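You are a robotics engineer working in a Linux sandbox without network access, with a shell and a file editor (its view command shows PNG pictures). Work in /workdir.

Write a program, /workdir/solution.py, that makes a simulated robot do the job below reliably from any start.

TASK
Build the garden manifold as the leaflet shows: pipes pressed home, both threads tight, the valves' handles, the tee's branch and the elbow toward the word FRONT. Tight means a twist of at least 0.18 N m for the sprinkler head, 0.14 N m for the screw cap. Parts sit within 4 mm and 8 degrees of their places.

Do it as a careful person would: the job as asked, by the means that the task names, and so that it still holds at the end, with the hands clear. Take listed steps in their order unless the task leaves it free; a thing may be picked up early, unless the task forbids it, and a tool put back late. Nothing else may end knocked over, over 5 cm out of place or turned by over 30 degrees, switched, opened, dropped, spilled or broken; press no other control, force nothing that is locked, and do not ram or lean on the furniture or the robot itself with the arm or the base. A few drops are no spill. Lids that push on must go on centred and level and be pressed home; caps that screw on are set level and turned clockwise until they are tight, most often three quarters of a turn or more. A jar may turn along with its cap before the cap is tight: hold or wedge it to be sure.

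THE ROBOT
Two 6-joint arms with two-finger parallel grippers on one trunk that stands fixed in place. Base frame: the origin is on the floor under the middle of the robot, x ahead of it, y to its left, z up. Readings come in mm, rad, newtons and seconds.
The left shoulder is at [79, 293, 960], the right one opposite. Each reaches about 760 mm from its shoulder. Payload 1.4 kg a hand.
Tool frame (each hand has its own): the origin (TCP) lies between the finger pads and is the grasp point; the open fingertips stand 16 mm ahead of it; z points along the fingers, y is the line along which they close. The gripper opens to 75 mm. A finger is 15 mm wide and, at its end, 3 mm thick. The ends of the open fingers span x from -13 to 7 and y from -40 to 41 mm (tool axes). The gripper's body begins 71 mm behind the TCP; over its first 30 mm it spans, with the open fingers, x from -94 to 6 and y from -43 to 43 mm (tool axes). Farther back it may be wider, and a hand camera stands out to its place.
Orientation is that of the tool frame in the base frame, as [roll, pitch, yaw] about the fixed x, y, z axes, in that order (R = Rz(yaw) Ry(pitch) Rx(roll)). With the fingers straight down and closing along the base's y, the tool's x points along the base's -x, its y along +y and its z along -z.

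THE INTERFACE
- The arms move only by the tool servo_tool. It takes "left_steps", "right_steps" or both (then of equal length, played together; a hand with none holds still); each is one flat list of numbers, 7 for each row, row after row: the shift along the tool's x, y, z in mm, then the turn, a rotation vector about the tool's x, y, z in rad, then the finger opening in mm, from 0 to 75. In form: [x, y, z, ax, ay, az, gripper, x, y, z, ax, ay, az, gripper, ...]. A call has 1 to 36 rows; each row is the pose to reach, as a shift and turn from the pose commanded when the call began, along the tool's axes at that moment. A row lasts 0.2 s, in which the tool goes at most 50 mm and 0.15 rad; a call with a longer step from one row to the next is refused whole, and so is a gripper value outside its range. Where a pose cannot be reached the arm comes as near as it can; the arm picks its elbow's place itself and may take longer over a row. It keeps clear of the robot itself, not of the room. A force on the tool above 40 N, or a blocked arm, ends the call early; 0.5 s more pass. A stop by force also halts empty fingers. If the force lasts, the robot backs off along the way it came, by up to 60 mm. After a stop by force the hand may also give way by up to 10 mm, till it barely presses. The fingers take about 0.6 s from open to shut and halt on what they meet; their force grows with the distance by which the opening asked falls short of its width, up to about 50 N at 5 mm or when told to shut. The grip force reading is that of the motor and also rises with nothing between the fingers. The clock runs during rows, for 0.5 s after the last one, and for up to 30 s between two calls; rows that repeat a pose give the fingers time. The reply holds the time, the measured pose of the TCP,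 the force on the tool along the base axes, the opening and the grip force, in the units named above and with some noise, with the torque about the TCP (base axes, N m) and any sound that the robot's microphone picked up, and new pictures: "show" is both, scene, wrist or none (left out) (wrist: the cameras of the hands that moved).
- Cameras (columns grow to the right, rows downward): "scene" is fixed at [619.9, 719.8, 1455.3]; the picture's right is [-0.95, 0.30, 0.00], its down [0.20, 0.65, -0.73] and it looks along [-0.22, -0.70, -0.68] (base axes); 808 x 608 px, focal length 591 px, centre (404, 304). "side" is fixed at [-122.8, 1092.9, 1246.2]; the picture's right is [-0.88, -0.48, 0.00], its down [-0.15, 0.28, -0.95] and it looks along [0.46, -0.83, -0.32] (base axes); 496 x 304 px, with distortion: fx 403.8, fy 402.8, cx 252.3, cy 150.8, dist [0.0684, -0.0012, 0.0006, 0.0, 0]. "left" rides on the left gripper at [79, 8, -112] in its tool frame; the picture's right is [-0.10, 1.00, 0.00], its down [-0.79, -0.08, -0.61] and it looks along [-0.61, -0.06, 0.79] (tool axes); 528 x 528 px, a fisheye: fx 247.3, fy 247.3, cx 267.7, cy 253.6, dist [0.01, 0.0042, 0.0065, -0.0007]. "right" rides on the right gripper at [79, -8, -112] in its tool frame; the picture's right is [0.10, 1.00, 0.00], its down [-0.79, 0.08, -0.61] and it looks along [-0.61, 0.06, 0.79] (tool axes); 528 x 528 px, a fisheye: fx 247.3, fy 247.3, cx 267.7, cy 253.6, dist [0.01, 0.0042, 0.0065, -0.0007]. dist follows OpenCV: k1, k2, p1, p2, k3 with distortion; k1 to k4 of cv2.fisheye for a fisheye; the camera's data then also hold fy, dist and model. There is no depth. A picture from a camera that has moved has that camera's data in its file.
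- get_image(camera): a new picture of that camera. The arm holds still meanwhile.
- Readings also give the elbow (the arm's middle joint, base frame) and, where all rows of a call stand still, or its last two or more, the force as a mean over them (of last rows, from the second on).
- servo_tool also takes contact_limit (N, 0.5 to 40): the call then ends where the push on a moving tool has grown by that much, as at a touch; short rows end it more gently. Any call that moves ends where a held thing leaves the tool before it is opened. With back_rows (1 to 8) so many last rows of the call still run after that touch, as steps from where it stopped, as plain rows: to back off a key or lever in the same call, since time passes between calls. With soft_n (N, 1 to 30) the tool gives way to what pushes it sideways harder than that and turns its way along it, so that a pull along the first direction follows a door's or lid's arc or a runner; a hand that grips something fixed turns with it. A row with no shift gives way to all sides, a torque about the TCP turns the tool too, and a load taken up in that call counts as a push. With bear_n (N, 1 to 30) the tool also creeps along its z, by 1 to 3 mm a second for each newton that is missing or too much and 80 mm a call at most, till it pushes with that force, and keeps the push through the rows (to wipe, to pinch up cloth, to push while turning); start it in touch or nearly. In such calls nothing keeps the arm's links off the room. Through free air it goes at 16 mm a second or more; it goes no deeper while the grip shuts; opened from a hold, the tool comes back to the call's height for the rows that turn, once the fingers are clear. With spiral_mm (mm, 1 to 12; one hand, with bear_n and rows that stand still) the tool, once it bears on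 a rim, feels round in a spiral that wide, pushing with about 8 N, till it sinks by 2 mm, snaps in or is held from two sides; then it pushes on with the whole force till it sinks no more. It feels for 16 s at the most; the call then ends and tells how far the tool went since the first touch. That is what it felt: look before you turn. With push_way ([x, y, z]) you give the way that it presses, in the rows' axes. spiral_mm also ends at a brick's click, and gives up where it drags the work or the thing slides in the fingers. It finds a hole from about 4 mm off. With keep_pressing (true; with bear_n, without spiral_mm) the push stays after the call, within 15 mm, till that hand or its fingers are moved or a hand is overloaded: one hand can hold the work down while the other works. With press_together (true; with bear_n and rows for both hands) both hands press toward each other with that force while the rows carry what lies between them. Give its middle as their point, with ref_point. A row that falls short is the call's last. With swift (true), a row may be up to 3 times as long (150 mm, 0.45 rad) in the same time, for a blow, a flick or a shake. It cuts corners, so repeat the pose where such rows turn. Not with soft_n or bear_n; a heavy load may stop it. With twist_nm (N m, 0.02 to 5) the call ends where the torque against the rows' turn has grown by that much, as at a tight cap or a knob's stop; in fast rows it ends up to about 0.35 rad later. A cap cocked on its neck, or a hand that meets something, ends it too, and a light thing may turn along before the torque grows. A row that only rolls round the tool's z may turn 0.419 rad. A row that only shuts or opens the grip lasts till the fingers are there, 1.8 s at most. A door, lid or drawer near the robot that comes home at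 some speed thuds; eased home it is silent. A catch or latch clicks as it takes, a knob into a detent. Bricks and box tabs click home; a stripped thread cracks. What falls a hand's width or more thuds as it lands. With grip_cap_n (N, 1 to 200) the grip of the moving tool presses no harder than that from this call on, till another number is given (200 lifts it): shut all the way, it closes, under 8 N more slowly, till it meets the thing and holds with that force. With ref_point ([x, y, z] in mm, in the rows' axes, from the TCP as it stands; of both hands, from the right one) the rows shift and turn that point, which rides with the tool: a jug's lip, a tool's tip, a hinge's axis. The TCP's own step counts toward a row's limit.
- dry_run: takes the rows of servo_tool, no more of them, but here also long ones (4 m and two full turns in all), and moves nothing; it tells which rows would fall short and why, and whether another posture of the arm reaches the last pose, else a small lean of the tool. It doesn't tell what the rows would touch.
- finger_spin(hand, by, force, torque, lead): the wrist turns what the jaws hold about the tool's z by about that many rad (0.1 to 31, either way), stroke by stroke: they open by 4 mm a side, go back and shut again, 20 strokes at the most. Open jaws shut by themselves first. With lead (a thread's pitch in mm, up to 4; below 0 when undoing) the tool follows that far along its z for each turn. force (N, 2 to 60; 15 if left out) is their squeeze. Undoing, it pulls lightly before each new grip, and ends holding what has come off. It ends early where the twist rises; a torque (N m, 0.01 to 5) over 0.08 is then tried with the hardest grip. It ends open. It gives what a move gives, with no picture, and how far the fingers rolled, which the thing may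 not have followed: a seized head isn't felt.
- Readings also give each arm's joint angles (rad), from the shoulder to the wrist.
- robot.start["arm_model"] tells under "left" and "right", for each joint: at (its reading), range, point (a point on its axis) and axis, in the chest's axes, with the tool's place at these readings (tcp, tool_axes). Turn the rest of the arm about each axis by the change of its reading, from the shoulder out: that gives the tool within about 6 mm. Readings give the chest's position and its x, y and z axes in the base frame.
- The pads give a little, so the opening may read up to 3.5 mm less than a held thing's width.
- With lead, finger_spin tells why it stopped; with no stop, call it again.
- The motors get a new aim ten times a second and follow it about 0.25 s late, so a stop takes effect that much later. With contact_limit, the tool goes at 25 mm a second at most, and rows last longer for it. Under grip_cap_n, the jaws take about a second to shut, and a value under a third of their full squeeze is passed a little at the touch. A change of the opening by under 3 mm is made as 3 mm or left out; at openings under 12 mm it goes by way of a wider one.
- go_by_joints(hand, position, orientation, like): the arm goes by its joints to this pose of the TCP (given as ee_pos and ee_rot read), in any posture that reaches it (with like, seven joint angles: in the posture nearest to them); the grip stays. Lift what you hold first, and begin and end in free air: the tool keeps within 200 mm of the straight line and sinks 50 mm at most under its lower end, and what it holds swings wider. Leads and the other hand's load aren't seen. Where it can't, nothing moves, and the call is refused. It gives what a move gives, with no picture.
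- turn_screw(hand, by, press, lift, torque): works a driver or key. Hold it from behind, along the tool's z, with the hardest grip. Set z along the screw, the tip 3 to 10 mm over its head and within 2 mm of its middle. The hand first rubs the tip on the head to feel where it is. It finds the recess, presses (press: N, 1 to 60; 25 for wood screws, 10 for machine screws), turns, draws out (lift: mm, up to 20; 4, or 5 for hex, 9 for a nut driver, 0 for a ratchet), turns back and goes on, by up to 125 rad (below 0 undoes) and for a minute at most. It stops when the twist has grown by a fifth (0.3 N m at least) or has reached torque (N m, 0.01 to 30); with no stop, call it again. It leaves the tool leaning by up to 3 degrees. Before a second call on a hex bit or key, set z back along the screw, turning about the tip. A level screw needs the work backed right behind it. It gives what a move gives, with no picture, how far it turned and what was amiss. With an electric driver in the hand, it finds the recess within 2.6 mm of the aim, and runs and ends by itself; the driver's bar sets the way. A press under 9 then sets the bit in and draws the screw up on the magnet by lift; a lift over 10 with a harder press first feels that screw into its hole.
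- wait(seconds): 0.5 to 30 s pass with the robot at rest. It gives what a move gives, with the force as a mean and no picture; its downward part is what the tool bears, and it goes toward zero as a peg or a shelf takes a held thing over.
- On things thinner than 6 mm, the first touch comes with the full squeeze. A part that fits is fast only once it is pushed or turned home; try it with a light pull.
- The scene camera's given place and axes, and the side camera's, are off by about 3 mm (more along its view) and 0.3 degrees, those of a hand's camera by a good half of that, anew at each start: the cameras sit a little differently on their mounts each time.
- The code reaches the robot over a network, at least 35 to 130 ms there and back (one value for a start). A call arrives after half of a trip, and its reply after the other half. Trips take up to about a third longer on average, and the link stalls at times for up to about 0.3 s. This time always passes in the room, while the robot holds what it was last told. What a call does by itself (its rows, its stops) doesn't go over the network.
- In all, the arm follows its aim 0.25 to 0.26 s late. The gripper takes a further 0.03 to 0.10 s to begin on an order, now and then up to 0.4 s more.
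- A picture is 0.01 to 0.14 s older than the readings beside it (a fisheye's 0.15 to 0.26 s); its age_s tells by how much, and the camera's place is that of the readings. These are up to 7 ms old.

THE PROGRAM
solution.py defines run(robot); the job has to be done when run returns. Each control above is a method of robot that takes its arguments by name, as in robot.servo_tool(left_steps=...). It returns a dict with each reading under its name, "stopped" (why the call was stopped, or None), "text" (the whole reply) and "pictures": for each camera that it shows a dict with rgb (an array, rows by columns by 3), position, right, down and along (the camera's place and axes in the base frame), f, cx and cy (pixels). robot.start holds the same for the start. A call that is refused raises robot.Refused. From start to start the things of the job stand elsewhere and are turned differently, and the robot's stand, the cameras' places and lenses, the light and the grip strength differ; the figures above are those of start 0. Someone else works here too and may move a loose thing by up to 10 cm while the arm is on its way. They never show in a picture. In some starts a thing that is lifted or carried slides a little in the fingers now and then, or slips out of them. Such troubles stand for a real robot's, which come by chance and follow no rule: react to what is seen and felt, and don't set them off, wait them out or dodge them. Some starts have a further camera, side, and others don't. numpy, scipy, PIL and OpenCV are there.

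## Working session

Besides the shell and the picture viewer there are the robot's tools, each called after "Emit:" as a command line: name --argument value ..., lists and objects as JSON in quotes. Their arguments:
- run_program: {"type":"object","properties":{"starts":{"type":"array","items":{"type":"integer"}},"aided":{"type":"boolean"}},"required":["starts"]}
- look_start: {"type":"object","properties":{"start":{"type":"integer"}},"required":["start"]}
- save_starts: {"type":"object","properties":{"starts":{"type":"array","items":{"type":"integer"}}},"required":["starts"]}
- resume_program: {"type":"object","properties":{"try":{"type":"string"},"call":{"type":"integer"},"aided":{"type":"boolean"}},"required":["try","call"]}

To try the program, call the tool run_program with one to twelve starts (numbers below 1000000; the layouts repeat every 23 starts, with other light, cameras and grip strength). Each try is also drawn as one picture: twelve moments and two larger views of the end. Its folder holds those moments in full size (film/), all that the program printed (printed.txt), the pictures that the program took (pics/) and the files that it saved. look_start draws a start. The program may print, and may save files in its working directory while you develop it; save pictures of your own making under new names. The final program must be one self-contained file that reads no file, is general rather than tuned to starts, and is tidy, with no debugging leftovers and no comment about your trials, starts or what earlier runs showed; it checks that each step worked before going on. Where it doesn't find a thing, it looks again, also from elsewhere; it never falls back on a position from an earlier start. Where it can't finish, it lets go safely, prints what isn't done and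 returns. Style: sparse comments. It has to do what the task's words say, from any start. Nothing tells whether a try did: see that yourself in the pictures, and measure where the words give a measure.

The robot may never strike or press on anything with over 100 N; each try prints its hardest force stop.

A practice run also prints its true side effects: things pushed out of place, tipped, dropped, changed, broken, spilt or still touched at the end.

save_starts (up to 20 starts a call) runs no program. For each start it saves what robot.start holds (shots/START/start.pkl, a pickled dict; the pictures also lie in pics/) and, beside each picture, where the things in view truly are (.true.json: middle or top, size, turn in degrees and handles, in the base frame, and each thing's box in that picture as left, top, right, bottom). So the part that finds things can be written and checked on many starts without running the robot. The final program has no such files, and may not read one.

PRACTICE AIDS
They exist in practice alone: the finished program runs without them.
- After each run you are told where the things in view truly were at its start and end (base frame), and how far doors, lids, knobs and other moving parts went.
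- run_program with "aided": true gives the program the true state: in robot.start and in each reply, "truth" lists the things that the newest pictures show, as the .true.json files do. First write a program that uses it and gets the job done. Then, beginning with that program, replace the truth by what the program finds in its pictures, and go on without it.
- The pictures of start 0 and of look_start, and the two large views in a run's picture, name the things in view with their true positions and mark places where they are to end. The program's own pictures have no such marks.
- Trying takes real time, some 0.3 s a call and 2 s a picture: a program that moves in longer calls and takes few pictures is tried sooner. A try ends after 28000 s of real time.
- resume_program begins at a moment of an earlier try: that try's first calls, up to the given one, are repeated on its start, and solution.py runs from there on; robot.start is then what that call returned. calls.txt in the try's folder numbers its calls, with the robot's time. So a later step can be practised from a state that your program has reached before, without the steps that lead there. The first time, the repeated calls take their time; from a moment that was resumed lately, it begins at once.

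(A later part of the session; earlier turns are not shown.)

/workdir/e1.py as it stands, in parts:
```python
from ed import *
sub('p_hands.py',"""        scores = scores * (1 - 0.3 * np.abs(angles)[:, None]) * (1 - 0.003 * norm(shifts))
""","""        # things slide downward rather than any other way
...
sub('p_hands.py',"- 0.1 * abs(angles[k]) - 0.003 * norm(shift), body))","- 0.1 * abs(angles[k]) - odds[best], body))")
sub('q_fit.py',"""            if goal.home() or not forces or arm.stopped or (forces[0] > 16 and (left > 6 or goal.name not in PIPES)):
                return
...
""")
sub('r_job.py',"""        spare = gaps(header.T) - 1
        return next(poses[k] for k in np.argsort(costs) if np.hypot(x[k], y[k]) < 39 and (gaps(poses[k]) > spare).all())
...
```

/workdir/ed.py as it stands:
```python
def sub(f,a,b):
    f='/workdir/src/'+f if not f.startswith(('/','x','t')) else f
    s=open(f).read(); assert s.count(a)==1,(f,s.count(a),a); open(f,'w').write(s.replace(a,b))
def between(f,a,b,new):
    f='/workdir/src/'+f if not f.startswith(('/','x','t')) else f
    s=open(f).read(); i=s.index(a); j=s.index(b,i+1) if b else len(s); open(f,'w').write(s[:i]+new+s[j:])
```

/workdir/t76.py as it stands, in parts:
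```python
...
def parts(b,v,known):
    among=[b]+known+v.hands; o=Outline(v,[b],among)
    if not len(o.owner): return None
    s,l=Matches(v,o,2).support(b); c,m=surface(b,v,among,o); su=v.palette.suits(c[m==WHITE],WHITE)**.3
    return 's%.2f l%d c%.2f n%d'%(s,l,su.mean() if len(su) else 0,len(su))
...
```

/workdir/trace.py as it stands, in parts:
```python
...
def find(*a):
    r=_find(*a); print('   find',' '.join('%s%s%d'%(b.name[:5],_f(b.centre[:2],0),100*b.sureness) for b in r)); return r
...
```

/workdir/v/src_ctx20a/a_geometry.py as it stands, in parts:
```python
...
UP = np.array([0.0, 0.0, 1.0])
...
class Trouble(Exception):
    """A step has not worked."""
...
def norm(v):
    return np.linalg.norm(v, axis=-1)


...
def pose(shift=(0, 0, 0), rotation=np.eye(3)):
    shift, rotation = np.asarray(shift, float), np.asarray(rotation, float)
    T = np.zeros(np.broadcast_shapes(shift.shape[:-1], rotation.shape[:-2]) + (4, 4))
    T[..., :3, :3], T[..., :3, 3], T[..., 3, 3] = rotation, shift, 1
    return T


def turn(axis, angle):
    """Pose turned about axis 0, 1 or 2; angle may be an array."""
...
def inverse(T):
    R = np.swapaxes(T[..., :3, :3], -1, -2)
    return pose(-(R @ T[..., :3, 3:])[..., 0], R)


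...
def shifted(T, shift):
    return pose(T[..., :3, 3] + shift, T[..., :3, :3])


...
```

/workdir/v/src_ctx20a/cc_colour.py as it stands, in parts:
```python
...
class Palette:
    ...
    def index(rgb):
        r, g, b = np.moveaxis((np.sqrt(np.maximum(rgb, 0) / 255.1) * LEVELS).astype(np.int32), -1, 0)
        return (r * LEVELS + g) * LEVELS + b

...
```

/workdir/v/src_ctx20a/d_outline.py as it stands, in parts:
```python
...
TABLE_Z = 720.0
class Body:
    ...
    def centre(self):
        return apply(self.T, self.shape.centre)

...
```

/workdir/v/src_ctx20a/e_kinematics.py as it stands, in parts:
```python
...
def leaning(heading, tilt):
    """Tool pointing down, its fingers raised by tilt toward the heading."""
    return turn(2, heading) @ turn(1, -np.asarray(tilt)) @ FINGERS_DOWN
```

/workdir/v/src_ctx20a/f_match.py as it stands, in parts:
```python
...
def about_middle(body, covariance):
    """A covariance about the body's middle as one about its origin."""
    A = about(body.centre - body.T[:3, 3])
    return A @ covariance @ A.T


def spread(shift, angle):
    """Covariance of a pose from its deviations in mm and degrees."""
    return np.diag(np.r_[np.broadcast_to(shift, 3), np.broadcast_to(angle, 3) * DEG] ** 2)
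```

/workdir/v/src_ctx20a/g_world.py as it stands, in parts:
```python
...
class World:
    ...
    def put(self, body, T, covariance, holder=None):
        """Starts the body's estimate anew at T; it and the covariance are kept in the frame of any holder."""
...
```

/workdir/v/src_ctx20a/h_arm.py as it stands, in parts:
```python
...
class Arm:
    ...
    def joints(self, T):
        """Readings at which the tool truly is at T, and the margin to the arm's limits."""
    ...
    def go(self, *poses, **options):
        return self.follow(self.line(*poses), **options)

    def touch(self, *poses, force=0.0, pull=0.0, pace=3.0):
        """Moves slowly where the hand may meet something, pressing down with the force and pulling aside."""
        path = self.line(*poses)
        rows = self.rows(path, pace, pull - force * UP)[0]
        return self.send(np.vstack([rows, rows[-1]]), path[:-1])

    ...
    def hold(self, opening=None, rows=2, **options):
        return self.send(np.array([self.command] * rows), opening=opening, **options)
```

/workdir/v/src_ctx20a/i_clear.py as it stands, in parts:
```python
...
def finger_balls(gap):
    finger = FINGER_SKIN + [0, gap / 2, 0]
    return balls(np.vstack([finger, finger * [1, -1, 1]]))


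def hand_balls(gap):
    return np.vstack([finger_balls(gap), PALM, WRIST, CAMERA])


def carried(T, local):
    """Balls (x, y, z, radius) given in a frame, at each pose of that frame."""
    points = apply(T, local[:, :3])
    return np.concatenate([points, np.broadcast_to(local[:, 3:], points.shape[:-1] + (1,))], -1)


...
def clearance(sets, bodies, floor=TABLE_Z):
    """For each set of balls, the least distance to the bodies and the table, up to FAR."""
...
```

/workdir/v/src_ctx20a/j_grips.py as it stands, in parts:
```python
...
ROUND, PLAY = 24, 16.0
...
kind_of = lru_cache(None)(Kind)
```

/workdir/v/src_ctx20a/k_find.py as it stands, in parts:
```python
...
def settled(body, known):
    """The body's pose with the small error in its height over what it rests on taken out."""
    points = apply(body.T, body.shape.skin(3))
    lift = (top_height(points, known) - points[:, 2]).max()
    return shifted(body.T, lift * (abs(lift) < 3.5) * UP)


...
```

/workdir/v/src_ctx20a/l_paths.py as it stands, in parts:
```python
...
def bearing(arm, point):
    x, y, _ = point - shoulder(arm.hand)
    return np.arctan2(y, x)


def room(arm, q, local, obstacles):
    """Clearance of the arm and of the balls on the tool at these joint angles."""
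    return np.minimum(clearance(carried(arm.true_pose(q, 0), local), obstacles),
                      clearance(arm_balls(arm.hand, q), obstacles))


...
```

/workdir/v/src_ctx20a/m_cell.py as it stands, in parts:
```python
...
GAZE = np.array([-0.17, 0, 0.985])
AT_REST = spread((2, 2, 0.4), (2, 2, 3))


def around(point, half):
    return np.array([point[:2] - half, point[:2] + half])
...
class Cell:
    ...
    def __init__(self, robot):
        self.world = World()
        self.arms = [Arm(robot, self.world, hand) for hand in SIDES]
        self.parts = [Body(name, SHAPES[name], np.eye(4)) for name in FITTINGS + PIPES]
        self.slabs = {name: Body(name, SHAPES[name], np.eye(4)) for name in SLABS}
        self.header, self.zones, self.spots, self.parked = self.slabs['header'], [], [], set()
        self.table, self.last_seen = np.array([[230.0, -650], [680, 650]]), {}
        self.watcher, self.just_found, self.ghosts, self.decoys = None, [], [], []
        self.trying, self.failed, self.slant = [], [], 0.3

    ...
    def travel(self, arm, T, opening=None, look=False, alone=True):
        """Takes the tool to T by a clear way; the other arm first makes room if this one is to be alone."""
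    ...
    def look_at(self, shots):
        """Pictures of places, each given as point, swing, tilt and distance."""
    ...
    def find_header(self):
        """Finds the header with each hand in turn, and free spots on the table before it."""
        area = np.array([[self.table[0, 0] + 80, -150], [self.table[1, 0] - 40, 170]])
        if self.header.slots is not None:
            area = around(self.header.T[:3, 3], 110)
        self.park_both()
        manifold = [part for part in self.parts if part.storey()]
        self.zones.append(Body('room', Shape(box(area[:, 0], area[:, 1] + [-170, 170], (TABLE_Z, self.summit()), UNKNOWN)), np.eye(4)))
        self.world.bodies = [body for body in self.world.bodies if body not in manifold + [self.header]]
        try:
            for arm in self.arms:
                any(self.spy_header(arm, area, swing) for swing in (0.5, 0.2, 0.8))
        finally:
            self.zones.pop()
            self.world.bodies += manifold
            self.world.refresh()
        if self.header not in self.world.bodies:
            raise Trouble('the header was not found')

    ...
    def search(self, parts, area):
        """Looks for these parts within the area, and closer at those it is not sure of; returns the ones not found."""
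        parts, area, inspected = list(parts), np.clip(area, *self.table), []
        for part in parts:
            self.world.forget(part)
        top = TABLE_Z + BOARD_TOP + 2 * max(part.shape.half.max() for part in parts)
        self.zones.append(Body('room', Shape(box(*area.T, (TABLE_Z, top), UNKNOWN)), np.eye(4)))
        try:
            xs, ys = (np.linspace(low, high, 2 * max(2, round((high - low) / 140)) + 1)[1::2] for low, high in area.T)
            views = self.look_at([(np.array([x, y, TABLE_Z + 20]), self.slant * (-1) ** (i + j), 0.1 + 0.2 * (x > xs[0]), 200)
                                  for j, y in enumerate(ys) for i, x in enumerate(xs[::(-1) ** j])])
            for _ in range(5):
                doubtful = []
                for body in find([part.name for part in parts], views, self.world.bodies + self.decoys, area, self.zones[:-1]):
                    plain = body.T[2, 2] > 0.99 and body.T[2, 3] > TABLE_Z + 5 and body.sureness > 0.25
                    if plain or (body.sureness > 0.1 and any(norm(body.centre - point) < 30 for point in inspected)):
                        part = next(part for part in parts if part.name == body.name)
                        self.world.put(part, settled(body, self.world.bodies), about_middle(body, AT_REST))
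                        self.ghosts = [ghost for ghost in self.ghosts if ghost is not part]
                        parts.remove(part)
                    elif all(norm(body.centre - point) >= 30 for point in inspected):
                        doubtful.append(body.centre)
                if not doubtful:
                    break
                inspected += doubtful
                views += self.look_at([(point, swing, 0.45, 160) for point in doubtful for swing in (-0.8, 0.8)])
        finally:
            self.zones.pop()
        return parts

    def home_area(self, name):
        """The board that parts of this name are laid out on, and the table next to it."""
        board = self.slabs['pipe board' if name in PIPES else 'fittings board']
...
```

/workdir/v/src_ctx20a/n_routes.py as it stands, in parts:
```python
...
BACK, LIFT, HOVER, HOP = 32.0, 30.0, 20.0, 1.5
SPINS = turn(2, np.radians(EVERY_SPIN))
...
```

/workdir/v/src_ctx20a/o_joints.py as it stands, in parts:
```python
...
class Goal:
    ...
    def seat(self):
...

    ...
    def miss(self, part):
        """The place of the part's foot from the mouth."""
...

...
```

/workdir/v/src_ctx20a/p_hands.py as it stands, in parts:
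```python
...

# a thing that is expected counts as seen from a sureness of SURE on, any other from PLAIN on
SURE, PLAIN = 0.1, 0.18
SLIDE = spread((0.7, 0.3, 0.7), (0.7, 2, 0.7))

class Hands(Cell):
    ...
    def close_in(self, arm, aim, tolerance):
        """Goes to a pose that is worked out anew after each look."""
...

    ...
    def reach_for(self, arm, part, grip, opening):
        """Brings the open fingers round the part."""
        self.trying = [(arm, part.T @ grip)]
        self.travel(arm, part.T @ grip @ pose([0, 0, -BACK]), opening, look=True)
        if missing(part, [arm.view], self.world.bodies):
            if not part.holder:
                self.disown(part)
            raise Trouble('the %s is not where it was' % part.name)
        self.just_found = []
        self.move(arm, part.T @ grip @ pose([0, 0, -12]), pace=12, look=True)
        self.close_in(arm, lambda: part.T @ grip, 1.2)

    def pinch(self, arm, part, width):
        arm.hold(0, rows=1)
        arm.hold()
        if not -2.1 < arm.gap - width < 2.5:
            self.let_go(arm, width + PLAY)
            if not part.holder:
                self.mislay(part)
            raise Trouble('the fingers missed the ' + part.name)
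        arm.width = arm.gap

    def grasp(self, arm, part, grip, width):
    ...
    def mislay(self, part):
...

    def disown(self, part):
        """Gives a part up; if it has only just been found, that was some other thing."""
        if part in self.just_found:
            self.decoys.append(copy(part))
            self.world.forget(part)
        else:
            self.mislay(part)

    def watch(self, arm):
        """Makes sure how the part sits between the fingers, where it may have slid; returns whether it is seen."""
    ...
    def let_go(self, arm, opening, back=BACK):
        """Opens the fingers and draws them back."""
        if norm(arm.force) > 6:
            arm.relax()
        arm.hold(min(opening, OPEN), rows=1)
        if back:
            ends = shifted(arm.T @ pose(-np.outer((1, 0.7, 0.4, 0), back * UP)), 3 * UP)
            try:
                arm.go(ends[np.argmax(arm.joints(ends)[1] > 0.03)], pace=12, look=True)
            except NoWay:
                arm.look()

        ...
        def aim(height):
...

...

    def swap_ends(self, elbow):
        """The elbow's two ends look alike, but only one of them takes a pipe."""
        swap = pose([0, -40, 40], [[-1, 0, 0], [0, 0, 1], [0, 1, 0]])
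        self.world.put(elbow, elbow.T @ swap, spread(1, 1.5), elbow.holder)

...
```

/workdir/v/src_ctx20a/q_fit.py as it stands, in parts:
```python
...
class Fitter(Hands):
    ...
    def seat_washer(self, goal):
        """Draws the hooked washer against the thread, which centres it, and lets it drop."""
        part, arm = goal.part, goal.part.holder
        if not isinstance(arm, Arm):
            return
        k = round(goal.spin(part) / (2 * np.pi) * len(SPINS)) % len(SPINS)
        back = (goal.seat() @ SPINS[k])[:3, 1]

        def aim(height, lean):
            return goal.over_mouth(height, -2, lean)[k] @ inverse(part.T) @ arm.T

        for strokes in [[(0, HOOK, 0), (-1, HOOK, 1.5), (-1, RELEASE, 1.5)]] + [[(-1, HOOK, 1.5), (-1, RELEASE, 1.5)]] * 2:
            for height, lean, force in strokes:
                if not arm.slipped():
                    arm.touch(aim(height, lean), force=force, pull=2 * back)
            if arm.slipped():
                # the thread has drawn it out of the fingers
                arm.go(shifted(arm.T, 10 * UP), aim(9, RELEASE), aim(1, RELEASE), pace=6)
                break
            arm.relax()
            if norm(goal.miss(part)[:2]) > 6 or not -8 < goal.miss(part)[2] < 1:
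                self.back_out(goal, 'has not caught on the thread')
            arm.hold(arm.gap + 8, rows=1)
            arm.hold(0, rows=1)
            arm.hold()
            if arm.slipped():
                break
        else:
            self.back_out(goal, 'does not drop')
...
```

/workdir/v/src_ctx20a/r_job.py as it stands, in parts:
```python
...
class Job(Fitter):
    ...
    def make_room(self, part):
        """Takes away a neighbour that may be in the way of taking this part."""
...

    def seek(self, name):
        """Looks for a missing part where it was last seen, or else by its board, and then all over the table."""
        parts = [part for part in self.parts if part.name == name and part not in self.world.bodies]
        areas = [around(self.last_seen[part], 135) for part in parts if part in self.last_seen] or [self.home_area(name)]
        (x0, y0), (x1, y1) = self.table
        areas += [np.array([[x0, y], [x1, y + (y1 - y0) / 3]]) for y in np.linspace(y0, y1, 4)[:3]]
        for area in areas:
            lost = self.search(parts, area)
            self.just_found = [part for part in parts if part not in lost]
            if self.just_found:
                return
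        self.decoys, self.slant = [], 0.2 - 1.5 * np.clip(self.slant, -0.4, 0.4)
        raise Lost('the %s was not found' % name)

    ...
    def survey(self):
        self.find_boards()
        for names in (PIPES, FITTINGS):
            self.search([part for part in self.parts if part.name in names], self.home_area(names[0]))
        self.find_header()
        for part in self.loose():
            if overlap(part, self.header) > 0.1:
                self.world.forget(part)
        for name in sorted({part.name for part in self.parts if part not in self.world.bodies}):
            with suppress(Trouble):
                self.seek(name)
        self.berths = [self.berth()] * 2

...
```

```bash
cd /workdir && cat src/l_paths.py src/o_joints.py; grep -n "def leaning" -A8 src/*.py; grep -n "def bearing" -A5 src/*.py; grep -n "^FINGER" -A3 src/*.py; grep -n "class Body" -A22 src/*.py; cat ed.py; grep -h "TROUBLE" runs/03[457]_*/out.txt | sed -E 's/ [0-9]+ / /' | sort | uniq -c | sort -rn | head -40
```

```text
# ---------------------------------------------------------------- ways through the room

LEVERS = np.array([500, 500, 420, 240, 170, 90])


def bearing(arm, point):
    x, y, _ = point - shoulder(arm.hand)
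    return np.arctan2(y, x)


def room(arm, q, local, obstacles):
    """Clearance of the arm and of the balls on the tool at these joint angles."""
    return np.minimum(clearance(carried(arm.true_pose(q, 0), local), obstacles),
                      clearance(arm_balls(arm.hand, q), obstacles))


def path_to(arm, goal, local, obstacles, edge):
    """A short clear path of joint angles to the goal; given the table's edge, it keeps low and beyond that."""
    nodes = [arm.q, goal] + [q - [0, lift, 0, 0, 0, 0] for q in (arm.q, goal) for lift in (0.1, 0.25)]
    for T in arm.true_pose(np.array(nodes), 0):
        heading = bearing(arm, T[:3, 3])
        outward = turn(2, heading)[:3, 0]
        stops = [shifted(T @ pose([0, 0, -back]), rise * UP) for back in (0, 45) for rise in (5, 50, 100, 160, 230)]
        stops += [pose(shoulder(arm.hand) + 400 * outward + rise * UP) @ leaning(heading, 0.6) for rise in (0, 70, 140)]
        for stop in stops:
            q, margin = arm.joints(shifted(stop, -np.arange(0, 200, 20)[:, None] * outward))
            nodes += list(q[margin > 0.04][:1])
    for wanted in (16, 7, 3):
        path = shortest_path(arm, np.array(nodes), local, obstacles, edge, wanted)
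        if path is not None:
            return path
        for end in nodes[:2]:
            strays = end + np.random.default_rng(wanted).normal(size=(80, 6)) * 6 * wanted ** 0.7 / LEVERS
            strays = strays[arm.joints(arm.true_pose(strays, 0))[1] > 0.04]
            nodes += list(strays[np.argsort(-room(arm, strays, local, obstacles), kind='stable')[:12]])
    raise NoWay('no clear way for the %s arm' % arm.hand)


def shortest_path(arm, nodes, local, obstacles, edge, wanted):
    """From the first node to the second; near its ends the path may be as tight as they are."""
    stops, spare = arm.true_pose(nodes, 0)[:, :3, 3], room(arm, nodes, local, obstacles)
    lengths, tried = norm((nodes[:, None] - nodes) * LEVERS), set()
    falls = (stops[:, 0] < edge) + ((stops[:, 2] - TABLE_Z) / 250) ** 2 if edge else np.zeros(len(nodes))
    costs = (lengths + 30) * (1 + falls[:, None] + falls)
    blocked = spare < min(wanted, spare[:2].min() - 1.5)
    costs[blocked] = costs[:, blocked] = np.inf
    while len(tried) < 1600:
        total, before = dijkstra(costs, indices=1, return_predecessors=True)
        if np.isinf(total[0]):
            return None
        route = [0]
        while route[-1] != 1:
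            route.append(before[route[-1]])
        untried = [(i, j) for i, j in zip(route, route[1:]) if (i, j) not in tried]
        if not untried:
            return nodes[route[1:]]
        for i, j in untried:
            q = np.linspace(nodes[i], nodes[j], int(lengths[i, j] / 14) + 3)[1:]
            beyond = np.maximum(norm(arm.true_pose(q, 0)[:, None, :3, 3] - stops[:2]) - 75, 0)
            gaps = room(arm, q, local, obstacles)
            clear = (gaps >= np.minimum((spare[:2] - 1.5 + 0.2 * beyond).min(1), wanted)).all()
            risk = 2 * np.mean(np.exp(-np.maximum(gaps, -10) / 5))
            costs[i, j] = costs[j, i] = costs[i, j] * (1 + risk) if clear else np.inf
            tried |= {(i, j), (j, i)}


# ---------------------------------------------------------------- the leaflet

# the parts in the order of fitting, each with its outlet, counted from the brass end
LEAFLET = [('screw cap', 4), ('long pipe', 0), ('long pipe', 3), ('short pipe', 1), ('short pipe', 2),
           ('adaptor', 0), ('blue valve', 1), ('red valve', 2), ('tee', 3), ('washer', 0), ('sprinkler head', 0),
           ('stub pipe', 1), ('stub pipe', 2), ('stub pipe', 3), ('hose tail', 1), ('elbow', 2), ('stop end', 3)]
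# how far a part goes past the mouth of what takes it
DEPTHS = {'screw cap': 11.8, 'washer': 13.7, 'sprinkler head': 10.7}
HOOK, RELEASE = 20 * DEG, 9 * DEG


class Goal:
    """Where a part belongs: on the header's outlet or on the part of the goal below it."""

    def __init__(self, header, name, outlet, below):
        self.header, self.name, self.below, self.depth = header, name, below, DEPTHS.get(name, 22.3)
        self.mouth = ((0, 0, 2 * SHAPES[below.name].half[2]) if below
                      else (OUTLETS[outlet], 0, 93.1 if outlet == 4 else SOCKET_TOP))
        self.outlet, self.part, self.troubles = outlet, None, 0
        self.done = self.snapped = False

    @property
    def parent(self):
        return self.below.part if self.below else self.header

    def seat(self):
        return pose(apply(self.parent.T, self.mouth), self.header.T[:3, :3]) @ pose(-self.depth * UP)

    def over_mouth(self, height, beyond, lean):
        """The washer's poses over the mouth, its free side lowered and shifted away from the fingers."""
        return self.seat() @ SPINS @ pose([0, 9.4 - beyond, self.depth + height]) @ turn(0, lean) @ pose([0, -9.4, 0])

    def miss(self, part):
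        """The place of the part's foot from the mouth."""
        return part.T[:3, 3] - apply(self.parent.T, self.mouth)

    def height(self, part):
        """The height of a held part's foot over the mouth; the readings sink a little under a push."""
        return self.miss(part)[2] + 0.25 * max(part.holder.force[2], 0)

    def home(self):
        """Pipes snap home; fittings only slide onto them."""
        return self.snapped if self.name in PIPES else self.miss(self.part)[2] < 2.5 - self.depth

    def spin(self, part):
        x, y, _ = self.header.T[:3, :3].T @ part.T[:3, 0]
        return np.arctan2(y, x)

    def askew(self, part):
        """How far a part that has a front is turned from FRONT."""
        return self.spin(part) * (HOLDS[part.name][0] == 1)

    def on_axis(self, part, height=None):
        """The part's pose straight on the mouth, with its foot at this height or else where it is."""
        height = self.miss(part)[2] if height is None else height
        return shifted(self.seat() @ turn(2, self.spin(part)), (height + self.depth) * UP)
src/e_kinematics.py:52:def leaning(heading, tilt):
src/e_kinematics.py-53-    """Tool pointing down, its fingers raised by tilt toward the heading."""
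src/e_kinematics.py-54-    return turn(2, heading) @ turn(1, -np.asarray(tilt)) @ FINGERS_DOWN
src/l_paths.py:8:def bearing(arm, point):
src/l_paths.py-9-    x, y, _ = point - shoulder(arm.hand)
src/l_paths.py-10-    return np.arctan2(y, x)
src/l_paths.py-11-
src/l_paths.py-12-
src/l_paths.py-13-def room(arm, q, local, obstacles):
src/bb_parts.py:77:FINGER = [[(6.4, 0, 14.7), (-5.6, 0, 15.3), (5.2, 2.2, 16.1), (-5, 2.2, 16), (-52, 0, -34), (-52, 16, -36),
src/bb_parts.py-78-           (6, 25, -54), (-52, 25, -54)] + [(x, y, -66) for x in (-52, 6) for y in (0, 25)],
src/bb_parts.py-79-          [(-52, 0, -34), (-52, 16, -36), (-94, 0, -52), (-94, 25, -54), (-52, 25, -54)]
src/bb_parts.py-80-          + [(x, y, -66) for x in (-94, -52) for y in (0, 25)]]
src/bb_parts.py:81:FINGER_SEEN = [[(6.4, 0, 14.7), (-5.6, 0, 15.3), (-23.4, 0, -6.9), (-44.7, 0, -46.7), (15, 0, -68),
src/bb_parts.py-82-                (5.2, 2.2, 16.1), (3.5, 25.2, -49.9), (15.1, 17, -65.7), (-46.5, 8.7, -50)]]
src/bb_parts.py-83-
src/bb_parts.py-84-
--
src/e_kinematics.py:10:FINGERS_DOWN = turn(1, np.pi)
src/e_kinematics.py-11-WRIST_TO_TOOL = pose([-44, 0, -166.3]) @ FINGERS_DOWN
src/e_kinematics.py-12-
src/e_kinematics.py-13-
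--
src/i_clear.py:6:FINGER_SKIN = np.vstack([skin[(skin[:, 2] > low) & (skin[:, 2] <= high)] for spacing, low, high in ((6, -15, 20), (9, -62, -15))
src/i_clear.py-7-                         for skin in [Shape(sum((block(piece, ROBOT) for piece in FINGER), [])).skin(spacing)]])
src/i_clear.py-8-PALM = [(x, y, -84, 17) for x in (-80, -56, -32, -8) for y in (-36, -12, 12, 36)]
src/i_clear.py-9-WRIST = [(-44, 0, z, 36) for z in (-115, -145, -175)]
src/d_outline.py:8:class Body:
src/d_outline.py-9-    def __init__(self, name, shape, T, holder=None):
src/d_outline.py-10-        self.name, self.shape, self.T, self.holder = name, shape, T, holder
src/d_outline.py-11-        self.slots = self.anchor = None
src/d_outline.py-12-        self.sureness = 0.0
src/d_outline.py-13-
src/d_outline.py-14-    @property
src/d_outline.py-15-    def centre(self):
src/d_outline.py-16-        return apply(self.T, self.shape.centre)
src/d_outline.py-17-
src/d_outline.py-18-    def storey(self):
src/d_outline.py-19-        return self.holder.storey() + 1 if isinstance(self.holder, Body) else 0
src/d_outline.py-20-
src/d_outline.py-21-
src/d_outline.py-22-def cast(bodies, eye, rays):
src/d_outline.py-23-    """Distance, body and material that each ray meets first; the background is body -1."""
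src/d_outline.py-24-    distance, owner, material = np.full(len(rays), np.inf), np.full(len(rays), -1), np.full(len(rays), UNKNOWN)
src/d_outline.py-25-    for k, body in enumerate(bodies):
src/d_outline.py-26-        to = body.centre - eye
src/d_outline.py-27-        reach = to @ to - body.shape.radius ** 2 - 1
src/d_outline.py-28-        near = np.flatnonzero(rays @ to > np.sqrt(reach)) if reach > 0 else np.arange(len(rays))
src/d_outline.py-29-        if len(near):
src/d_outline.py-30-            R = body.T[:3, :3]
def sub(f,a,b):
    f='/workdir/src/'+f if not f.startswith(('/','x','t')) else f
    s=open(f).read(); assert s.count(a)==1,(f,s.count(a),a); open(f,'w').write(s.replace(a,b))
def between(f,a,b,new):
    f='/workdir/src/'+f if not f.startswith(('/','x','t')) else f
    s=open(f).read(); i=s.index(a); j=s.index(b,i+1) if b else len(s); open(f,'w').write(s[:i]+new+s[j:])
     12 !!TROUBLE regrip no way to take hold of the red valve
     11 !!TROUBLE seek the washer was not found
     11 !!TROUBLE enter the stub pipe is not seen in its place
      8 !!TROUBLE seek the adaptor was not found
      6 !!TROUBLE seek the elbow was not found
      6 !!TROUBLE grab the fingers missed the stop end
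      5 !!TROUBLE enter the elbow does not go into its place
      4 !!TROUBLE seek the tee was not found
      4 !!TROUBLE reach_for the right arm has fallen short
      4 !!TROUBLE reach_for the left arm has fallen short
      4 !!TROUBLE enter the right arm was stopped on its way
      3 !!TROUBLE seek the stub pipe was not found
      3 !!TROUBLE seat_washer the washer has not caught on the thread
      3 !!TROUBLE screw_tight no way to hold the adaptor and turn the sprinkler head
      3 !!TROUBLE reach_for the elbow is not where it was
      3 !!TROUBLE leave the washer is not seen in its place
      3 !!TROUBLE enter out of reach of the left arm
      2 !!TROUBLE reach_for the sprinkler head is not where it was
      2 !!TROUBLE press_home out of reach of the right arm
      2 !!TROUBLE find_header the header was not found
      2 !!TROUBLE enter the stop end does not go into its place
      2 !!TROUBLE enter the left hand has met something
      2 !!TROUBLE enter the left arm was stopped on its way
      1 !!TROUBLE set_down the left arm was stopped on its way
      1 !!TROUBLE reach_for the stop end is not where it was
      1 !!TROUBLE reach_for the screw cap is not where it was
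      1 !!TROUBLE reach_for the adaptor is not where it was
      1 !!TROUBLE reach_for no clear way for the right arm
      1 !!TROUBLE press_home the hose tail sticks on its way in
      1 !!TROUBLE inspect the right arm was stopped on its way
      1 !!TROUBLE enter the sprinkler head does not go into its place
      1 !!TROUBLE enter the adaptor is not seen in its place
```

```bash
cd /workdir && cat > x_fix20.py <<'EOF'
from ed import *
# washer
sub('q_fit.py',"""        back = (goal.seat() @ SPINS[k])[:3, 1]
""","""        back, lowest = (goal.seat() @ SPINS[k])[:3, 1], np.inf
""")
sub('q_fit.py',"""                    arm.touch(aim(height, lean), force=force, pull=2 * back)
""","""                    arm.touch(aim(height, lean), force=force, pull=2 * back)
                    lowest = min(lowest, goal.miss(part)[2])
""")
sub('q_fit.py',"""or not -8 < goal.miss(part)[2] < 1:""","""or not -8 < goal.miss(part)[2] < 1 or lowest > -1.5:""")
# let go
sub('p_hands.py',"""            ends = shifted(arm.T @ pose(-np.outer((1, 0.7, 0.4, 0), back * UP)), 3 * UP)
""","""            shares = np.array([1, 0.7, 0.4, 0])

            def stops(rise):
                return shifted(arm.T @ pose(-np.outer(shares, back * UP)), np.outer(np.maximum(shares, 0.5), rise * UP))

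            # a finger may be under something, such as the elbow's spout
            ends = stops(max((3, -4), key=lambda rise: 0.1 * rise + min(
                clearance(carried(stops(rise)[:3], finger_balls(arm.gap)), self.obstacles()).min(), 3.5)))
""")
# doubtful finds
sub('p_hands.py',"""        self.just_found = []
""","")
sub('p_hands.py',"""            self.let_go(arm, width + PLAY)
            if not part.holder:
                self.mislay(part)
            raise Trouble('the fingers missed the ' + part.name)
        arm.width = arm.gap
""","""            empty = arm.gap < 1.5
            self.let_go(arm, width + PLAY)
            if not part.holder:
                (self.disown if empty else self.mislay)(part)
            raise Trouble('the fingers missed the ' + part.name)
        arm.width = arm.gap
        self.unproven.discard(part)
""")
sub('p_hands.py',"""if it has only just been found, that was some other thing.\"\"\"
        if part in self.just_found:
""","""if it was a doubtful find, that was some other thing.\"\"\"
        if part in self.unproven:
""")
sub('m_cell.py',"self.watcher, self.just_found, self.ghosts, self.decoys = None, [], [], []","self.watcher, self.unproven, self.ghosts, self.decoys = None, set(), [], []")
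between('m_cell.py',"            for _ in range(5):\n                doubtful = []","        finally:\n            self.zones.pop()\n        return parts","""            for looks in range(5):
                names, doubtful = [part.name for part in parts], []
                # a find that is still doubtful from close by has to beat the next best place
                names += sorted(set(names)) * (looks == 1)
                for body in find(names, views, self.world.bodies + self.decoys, area, self.zones[:-1]):
                    part = next((part for part in parts if part.name == body.name), None)
                    upright = body.T[2, 2] > 0.99 and body.T[2, 3] > TABLE_Z + 5
                    close = any(norm(body.centre - point) < 30 for point in inspected)
                    if part and body.sureness > (SURE if close and looks > 1 else CERTAIN) and (upright or close):
                        self.world.put(part, settled(body, self.world.bodies), about_middle(body, AT_REST))
                        part.sureness = body.sureness
                        self.ghosts = [ghost for ghost in self.ghosts if ghost is not part]
                        parts.remove(part)
                    elif part and not close:
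                        doubtful.append(body.centre)
                if not parts or (looks > 1 and not doubtful):
                    break
                inspected += doubtful
                views += self.look_at([(point, swing, 0.45, 160) for point in doubtful for swing in (-0.8, 0.8)])
""")
sub('p_hands.py',"""# a thing that is expected counts as seen from a sureness of SURE on, any other from PLAIN on
SURE, PLAIN = 0.1, 0.18
""","")
sub('m_cell.py',"""AT_REST = spread((2, 2, 0.4), (2, 2, 3))
""","""AT_REST = spread((2, 2, 0.4), (2, 2, 3))
# the sureness from which a thing counts as seen: one that is expected, any other, and one that needs no closer look
SURE, PLAIN, CERTAIN = 0.1, 0.18, 0.25
""")
sub('r_job.py',"""            if part in self.just_found:
                self.disown(part)
            elif not part.holder:
                if goal.troubles % 2 and self.make_room(part):
                    return
                self.mislay(part)
""","""            if part in self.unproven:
                self.disown(part)
            elif not part.holder:
                if goal.troubles % 2 and not self.shove(part) and self.make_room(part):
                    return
                self.mislay(part)
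""")
sub('r_job.py',"""            lost = self.search(parts, area)
            self.just_found = [part for part in parts if part not in lost]
            if self.just_found:
                return
""","""            if self.discover(parts, area):
                return
""")
sub('r_job.py',"""    def seek(self, name):""","""    def discover(self, parts, area):
        \"\"\"Returns whether any of the parts is found there; a doubtful find is unproven till the fingers have it.\"\"\"
        lost = self.search(parts, area)
        self.unproven = self.unproven - set(parts) | {part for part in parts if part.sureness < CERTAIN + 0.03}
        return len(lost) < len(parts)

    def seek(self, name):""")
sub('r_job.py',"self.search([part for part in self.parts if part.name in names], self.home_area(names[0]))","self.discover([part for part in self.parts if part.name in names], self.home_area(names[0]))")
sub('p_hands.py',"""    def swap_ends(self, elbow):""","""    def shove(self, part):
        \"\"\"Pushes a lying part to where it has more room, with the shut fingertips; returns whether that can be done.\"\"\"
        skin, obstacles, options = carried(part.T, kind_of(part.name).skin), self.obstacles(part), []
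        upper, hand = skin[skin[:, 2] > part.centre[2]], hand_balls(0)
        for yaw in np.arctan2(part.T[1, 2], part.T[0, 2]) + np.arange(8) * np.pi / 4:
            shifts = np.outer(np.arange(0, 81, 10), turn(2, yaw)[:3, 0])
            path, gaps = (clearance(carried(pose(shifts + rise * UP), local), obstacles, -np.inf) for rise, local in ((4, skin), (0, upper)))
            inside = np.abs((part.centre + shifts)[:, :2] - self.table.mean(0)) < np.ptp(self.table, axis=0) / 2 - part.shape.radius
            gains = (np.minimum(gaps, 18) - gaps[0] - 0.05 * norm(shifts)) * np.cumprod(path > min(path[0], 0) - 2) * inside.all(1)
            way, length = shifts[1] / 10, 10 * gains.argmax()
            rear = part.centre + ((skin[:, :3] - part.centre) @ way).min() * way
            tips = (rear + np.outer(np.linspace(-12, length - 4, 6), way)) * [1, 1, 0]
            for arm, swing, tilt, height in product(self.arms, np.arange(-1.5, 1.6, 0.5), (-0.2, 0.1, 0.4), (5, 13) * int(gains.max() > 4)):
                T = pose(tips + (skin[:, 2].min() + height) * UP) @ leaning(bearing(arm, rear) + swing, tilt) @ pose(-16 * UP)
                T = np.vstack([[T[0] @ pose(-BACK * UP)], T])
                q, margin = arm.joints(T)
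                if margin.min() > 0.08 and clearance(carried(T[:2], hand), [part]).min() > 3:
                    gap = room(arm, q, hand, obstacles).min()
                    options += [(gains.max() + 4 * min(gap, 5) - 0.3 * height, arm, T)] * int(gap > 1.5)
        if not options or part.T[2, 2] > 0.99:
            return False
        _, arm, T = max(options, key=lambda option: option[0])
        before = inverse(part.T)
        arm.hold(0, rows=1)
        self.travel(arm, T[0], look=True)
        self.close_in(arm, lambda: part.T @ before @ T[1], 1.5)
        T = part.T @ before @ T
        self.mislay(part)
        arm.touch(T[-1], pace=5)
        arm.go(arm.T @ inverse(T[-1]) @ T[-2] @ pose(-BACK * UP), pace=10)
        return True

    def swap_ends(self, elbow):""")
EOF
python x_fix20.py && grep -n "just_found\|unproven" src/*.py harness.py trace.py pv.py t*.py | cut -c1-150; cat harness.py
```

```text
src/m_cell.py:34:        self.watcher, self.unproven, self.ghosts, self.decoys = None, set(), [], []
src/p_hands.py:50:        self.unproven.discard(part)
src/p_hands.py:89:        if part in self.unproven:
src/r_job.py:74:            if part in self.unproven:
src/r_job.py:112:        """Returns whether any of the parts is found there; a doubtful find is unproven till the fingers have it."""
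src/r_job.py:114:        self.unproven = self.unproven - set(parts) | {part for part in parts if part.sureness < CERTAIN + 0.03}
import pickle,hashlib,glob,os,time,traceback,sys
np.set_printoptions(precision=2,suppress=True,linewidth=170)
def _strip(r):
    r=dict(r)
    if r.get('pictures'): r['pictures']={c:{**p,'rgb':hashlib.md5(np.ascontiguousarray(p['rgb']).tobytes()).hexdigest()} for c,p in r['pictures'].items()}
    return r
def load_tape(folder):
    log=pickle.load(open(folder+'/tape.pkl','rb'))
    if not os.path.exists(folder+'/hash.pkl'): pickle.dump({hashlib.md5(np.ascontiguousarray(cv2.imread(f)[:,:,::-1]).tobytes()).hexdigest():os.path.abspath(f) for f in glob.glob(folder+'/pics/*.png')},open(folder+'/hash.pkl','wb'))
    return log,pickle.load(open(folder+'/hash.pkl','rb'))
def fill(r,files): return _fill(r,files)
def _fill(r,files):
    r=dict(r)
    if r.get('pictures'): r['pictures']={c:{**p,'rgb':np.ascontiguousarray(cv2.imread(files[p['rgb']])[:,:,::-1])} for c,p in r['pictures'].items()}
    return r
class TapeEnd(BaseException): pass
class Tape:
    def __init__(self,robot,n=0):
        self.robot=robot; self.n=n; self.Refused=robot.Refused; self.start=self.last=robot.start; self.log={n:['start',{},_strip(robot.start)]}
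    def __getattr__(self,name):
        if name.startswith('_'): raise AttributeError(name)
        def call(**args):
            if self.last['clock']>globals().get('CLOCK',3900): raise TapeEnd
            self.n+=1
            try: r=getattr(self.robot,name)(**args)
            except self.Refused as x: self.log[self.n]=[name,args,str(x)]; raise
            self.log[self.n]=[name,args,_strip(r)]; self.last={**self.last,**r} if name!='dry_run' else self.last; return r
        return call
    def save(self): pickle.dump(self.log,open('tape.pkl','wb'))
class _P(pickle.Pickler):
    def persistent_id(s,o):
        if isinstance(o,type) and globals().get(o.__name__) is o: return ('c',o.__name__)
        if isinstance(o,Shape):
            for n,v in SHAPES.items():
                if v is o: return ('s',n)
        if isinstance(o,Tape): return ('r',0)
        if isinstance(o,View): return ('v',0)
        if isinstance(o,Palette): return ('p',tuple(o.white))
def snapshot(job,f): _P(open(f,'wb')).dump(job)
def restore(f,robot=None):
    class U(pickle.Unpickler):
        def persistent_load(s,k): return {'c':lambda:globals()[k[1]],'s':lambda:SHAPES[k[1]],'r':lambda:robot,'v':lambda:None,'p':lambda:Palette(np.array(k[1]))}[k[0]]()
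    return U(open(f,'rb')).load()
def said(r): return ' | '.join(l for l in r['text'].split('\n') if 'joints allow' not in l and not l.startswith(('left_','right_','clock','chest','truth','[','{',' ')))[:400]
_restore=restore
def restore(f,robot=None):
    j=_restore(f,robot)
    for k in ('trying','failed'): j.__dict__.setdefault(k,[])
    j.__dict__.setdefault('slant',0.3); j.__dict__.setdefault('berths',[])
    for a in j.arms: a.__dict__.setdefault('leant',None)
    return j
```

```bash
cd /workdir && grep -h "   find" runs/037_start212/out.txt | head -12 | cut -c1-700; grep -n "find" trace.py | cut -c1-260
```

```text
   find stub (380 238)50 long (506 258)35 stub (404 307)55 long (530 327)37 short(456 223)32 short(467 317)29 stub (340 296)29
   find stub (404 307)53 short(457 223)36
   find red v(504 -409)29 tee(499 -464)36 blue (522 -340)35 sprin(327 -411)30 hose (419 -382)34 adapt(418 -327)23 washe(326 -356)15 screw(439 -524)22 elbow(461 -199)28 stop (559 -229)21
   find adapt(418 -327)25 washe(326 -356)21 elbow(405 -438)14 screw(439 -525)20 stop (557 -224)18
   find elbow(405 -438)16
   find stop (525 -265)18
   find stop (563 -236)20
   find stop (552 -148)24
   find stop (562 -236)20
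   find stop (560 -283)16
   find stop (555 -258)24
   find stop (538 -244)11
28:for _n in ('find_boards','find_header','enter','hook_on','press_home','screw_tight','seat_washer','regain','recover','seek','leave','regrip','withdraw','inspect','put_away','draw_header'):
35:_ff=Job.find_fitted
38:Job.find_fitted=_ff2
44:_find=find
45:def find(*a):
46:    r=_find(*a); print('   find',' '.join('%s%s%d'%(b.name[:5],_f(b.centre[:2],0),100*b.sureness) for b in r)); return r
```

```bash
cd /workdir && cat > t86.py <<'EOF'
import re,glob,collections,numpy as np
S=collections.defaultdict(list)
for f in sorted(glob.glob('runs/03[457]_*/out.txt')):
    s=open(f).read(); s=s[:s.index('>install')] if '>install' in s else s
    last={}
    for l in re.findall(r'^   find (.*)',s,re.M):
        for n,v in re.findall(r'([a-z][a-z ]{2,4})\([^)]*\)(-?\d+)',l): last[n]=int(v)
    for n,v in last.items(): S[n].append(v)
for n,v in S.items(): print(n,sorted(v))
EOF
python t86.py
```

```text
long  [36, 36, 37, 39, 39, 40, 41, 41, 42, 42, 42, 44, 44, 44, 45, 46, 46, 47, 47, 48, 48, 48, 48, 48, 49, 49, 49, 49, 50, 50, 51, 51, 51, 52]
short [11, 16, 18, 19, 23, 23, 23, 24, 26, 26, 27, 27, 29, 29, 29, 30, 31, 32, 35, 35, 35, 36, 36, 36, 38, 38, 39, 39, 39, 40, 41, 42, 45, 49]
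stub  [11, 17, 17, 17, 18, 19, 20, 21, 22, 22, 22, 24, 25, 27, 27, 28, 29, 30, 31, 31, 32, 32, 33, 33, 34, 36, 37, 39, 40, 44, 44, 46, 49, 53]
blue  [35, 35, 41, 42, 44, 45, 45, 45, 45, 46, 46, 47, 47, 47, 47, 48, 48, 48, 48, 48, 49, 50, 50, 50, 50, 51, 51, 52, 52, 53, 53, 53, 54, 55]
red v [29, 31, 38, 41, 41, 41, 41, 43, 43, 43, 43, 43, 45, 45, 45, 45, 46, 47, 47, 47, 47, 47, 47, 47, 47, 48, 48, 48, 48, 50, 51, 51, 52, 53]
tee [36, 41, 42, 44, 45, 45, 45, 46, 47, 47, 50, 50, 50, 50, 50, 52, 52, 53, 53, 53, 54, 54, 54, 54, 55, 56, 56, 56, 56, 57, 58, 58, 60, 61]
hose  [28, 34, 35, 37, 37, 38, 39, 39, 41, 41, 41, 42, 42, 43, 43, 44, 45, 45, 46, 46, 46, 46, 46, 47, 47, 47, 47, 48, 48, 49, 49, 49, 50, 51]
adapt [25, 28, 30, 33, 36, 37, 38, 39, 39, 39, 40, 40, 41, 42, 42, 43, 44, 45, 45, 45, 45, 46, 47, 49, 49, 49, 51, 52, 52, 53, 55, 56, 56, 60]
elbow [16, 19, 19, 20, 25, 25, 25, 26, 26, 27, 28, 28, 28, 29, 29, 30, 30, 30, 30, 31, 32, 32, 32, 32, 33, 33, 33, 33, 33, 34, 35, 39, 41, 41]
washe [17, 18, 19, 19, 19, 19, 20, 21, 22, 23, 23, 23, 24, 24, 25, 25, 25, 25, 25, 25, 26, 26, 26, 27, 27, 27, 27, 28, 28, 29, 29, 29, 30, 30]
stop  [12, 15, 18, 28, 28, 29, 31, 31, 32, 33, 35, 35, 36, 36, 36, 38, 38, 39, 39, 40, 41, 41, 42, 43, 45, 45, 45, 45, 47, 47, 48, 52, 53, 55]
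sprin [23, 30, 36, 38, 39, 40, 41, 42, 42, 44, 44, 45, 47, 48, 49, 49, 49, 50, 51, 51, 52, 53, 53, 53, 53, 54, 56, 56, 56, 56, 57, 58, 60, 60]
screw [10, 20, 25, 26, 27, 28, 30, 30, 31, 32, 33, 33, 34, 35, 36, 36, 37, 38, 38, 38, 39, 39, 41, 42, 43, 43, 44, 45, 45, 46, 49, 50, 51, 51]
```

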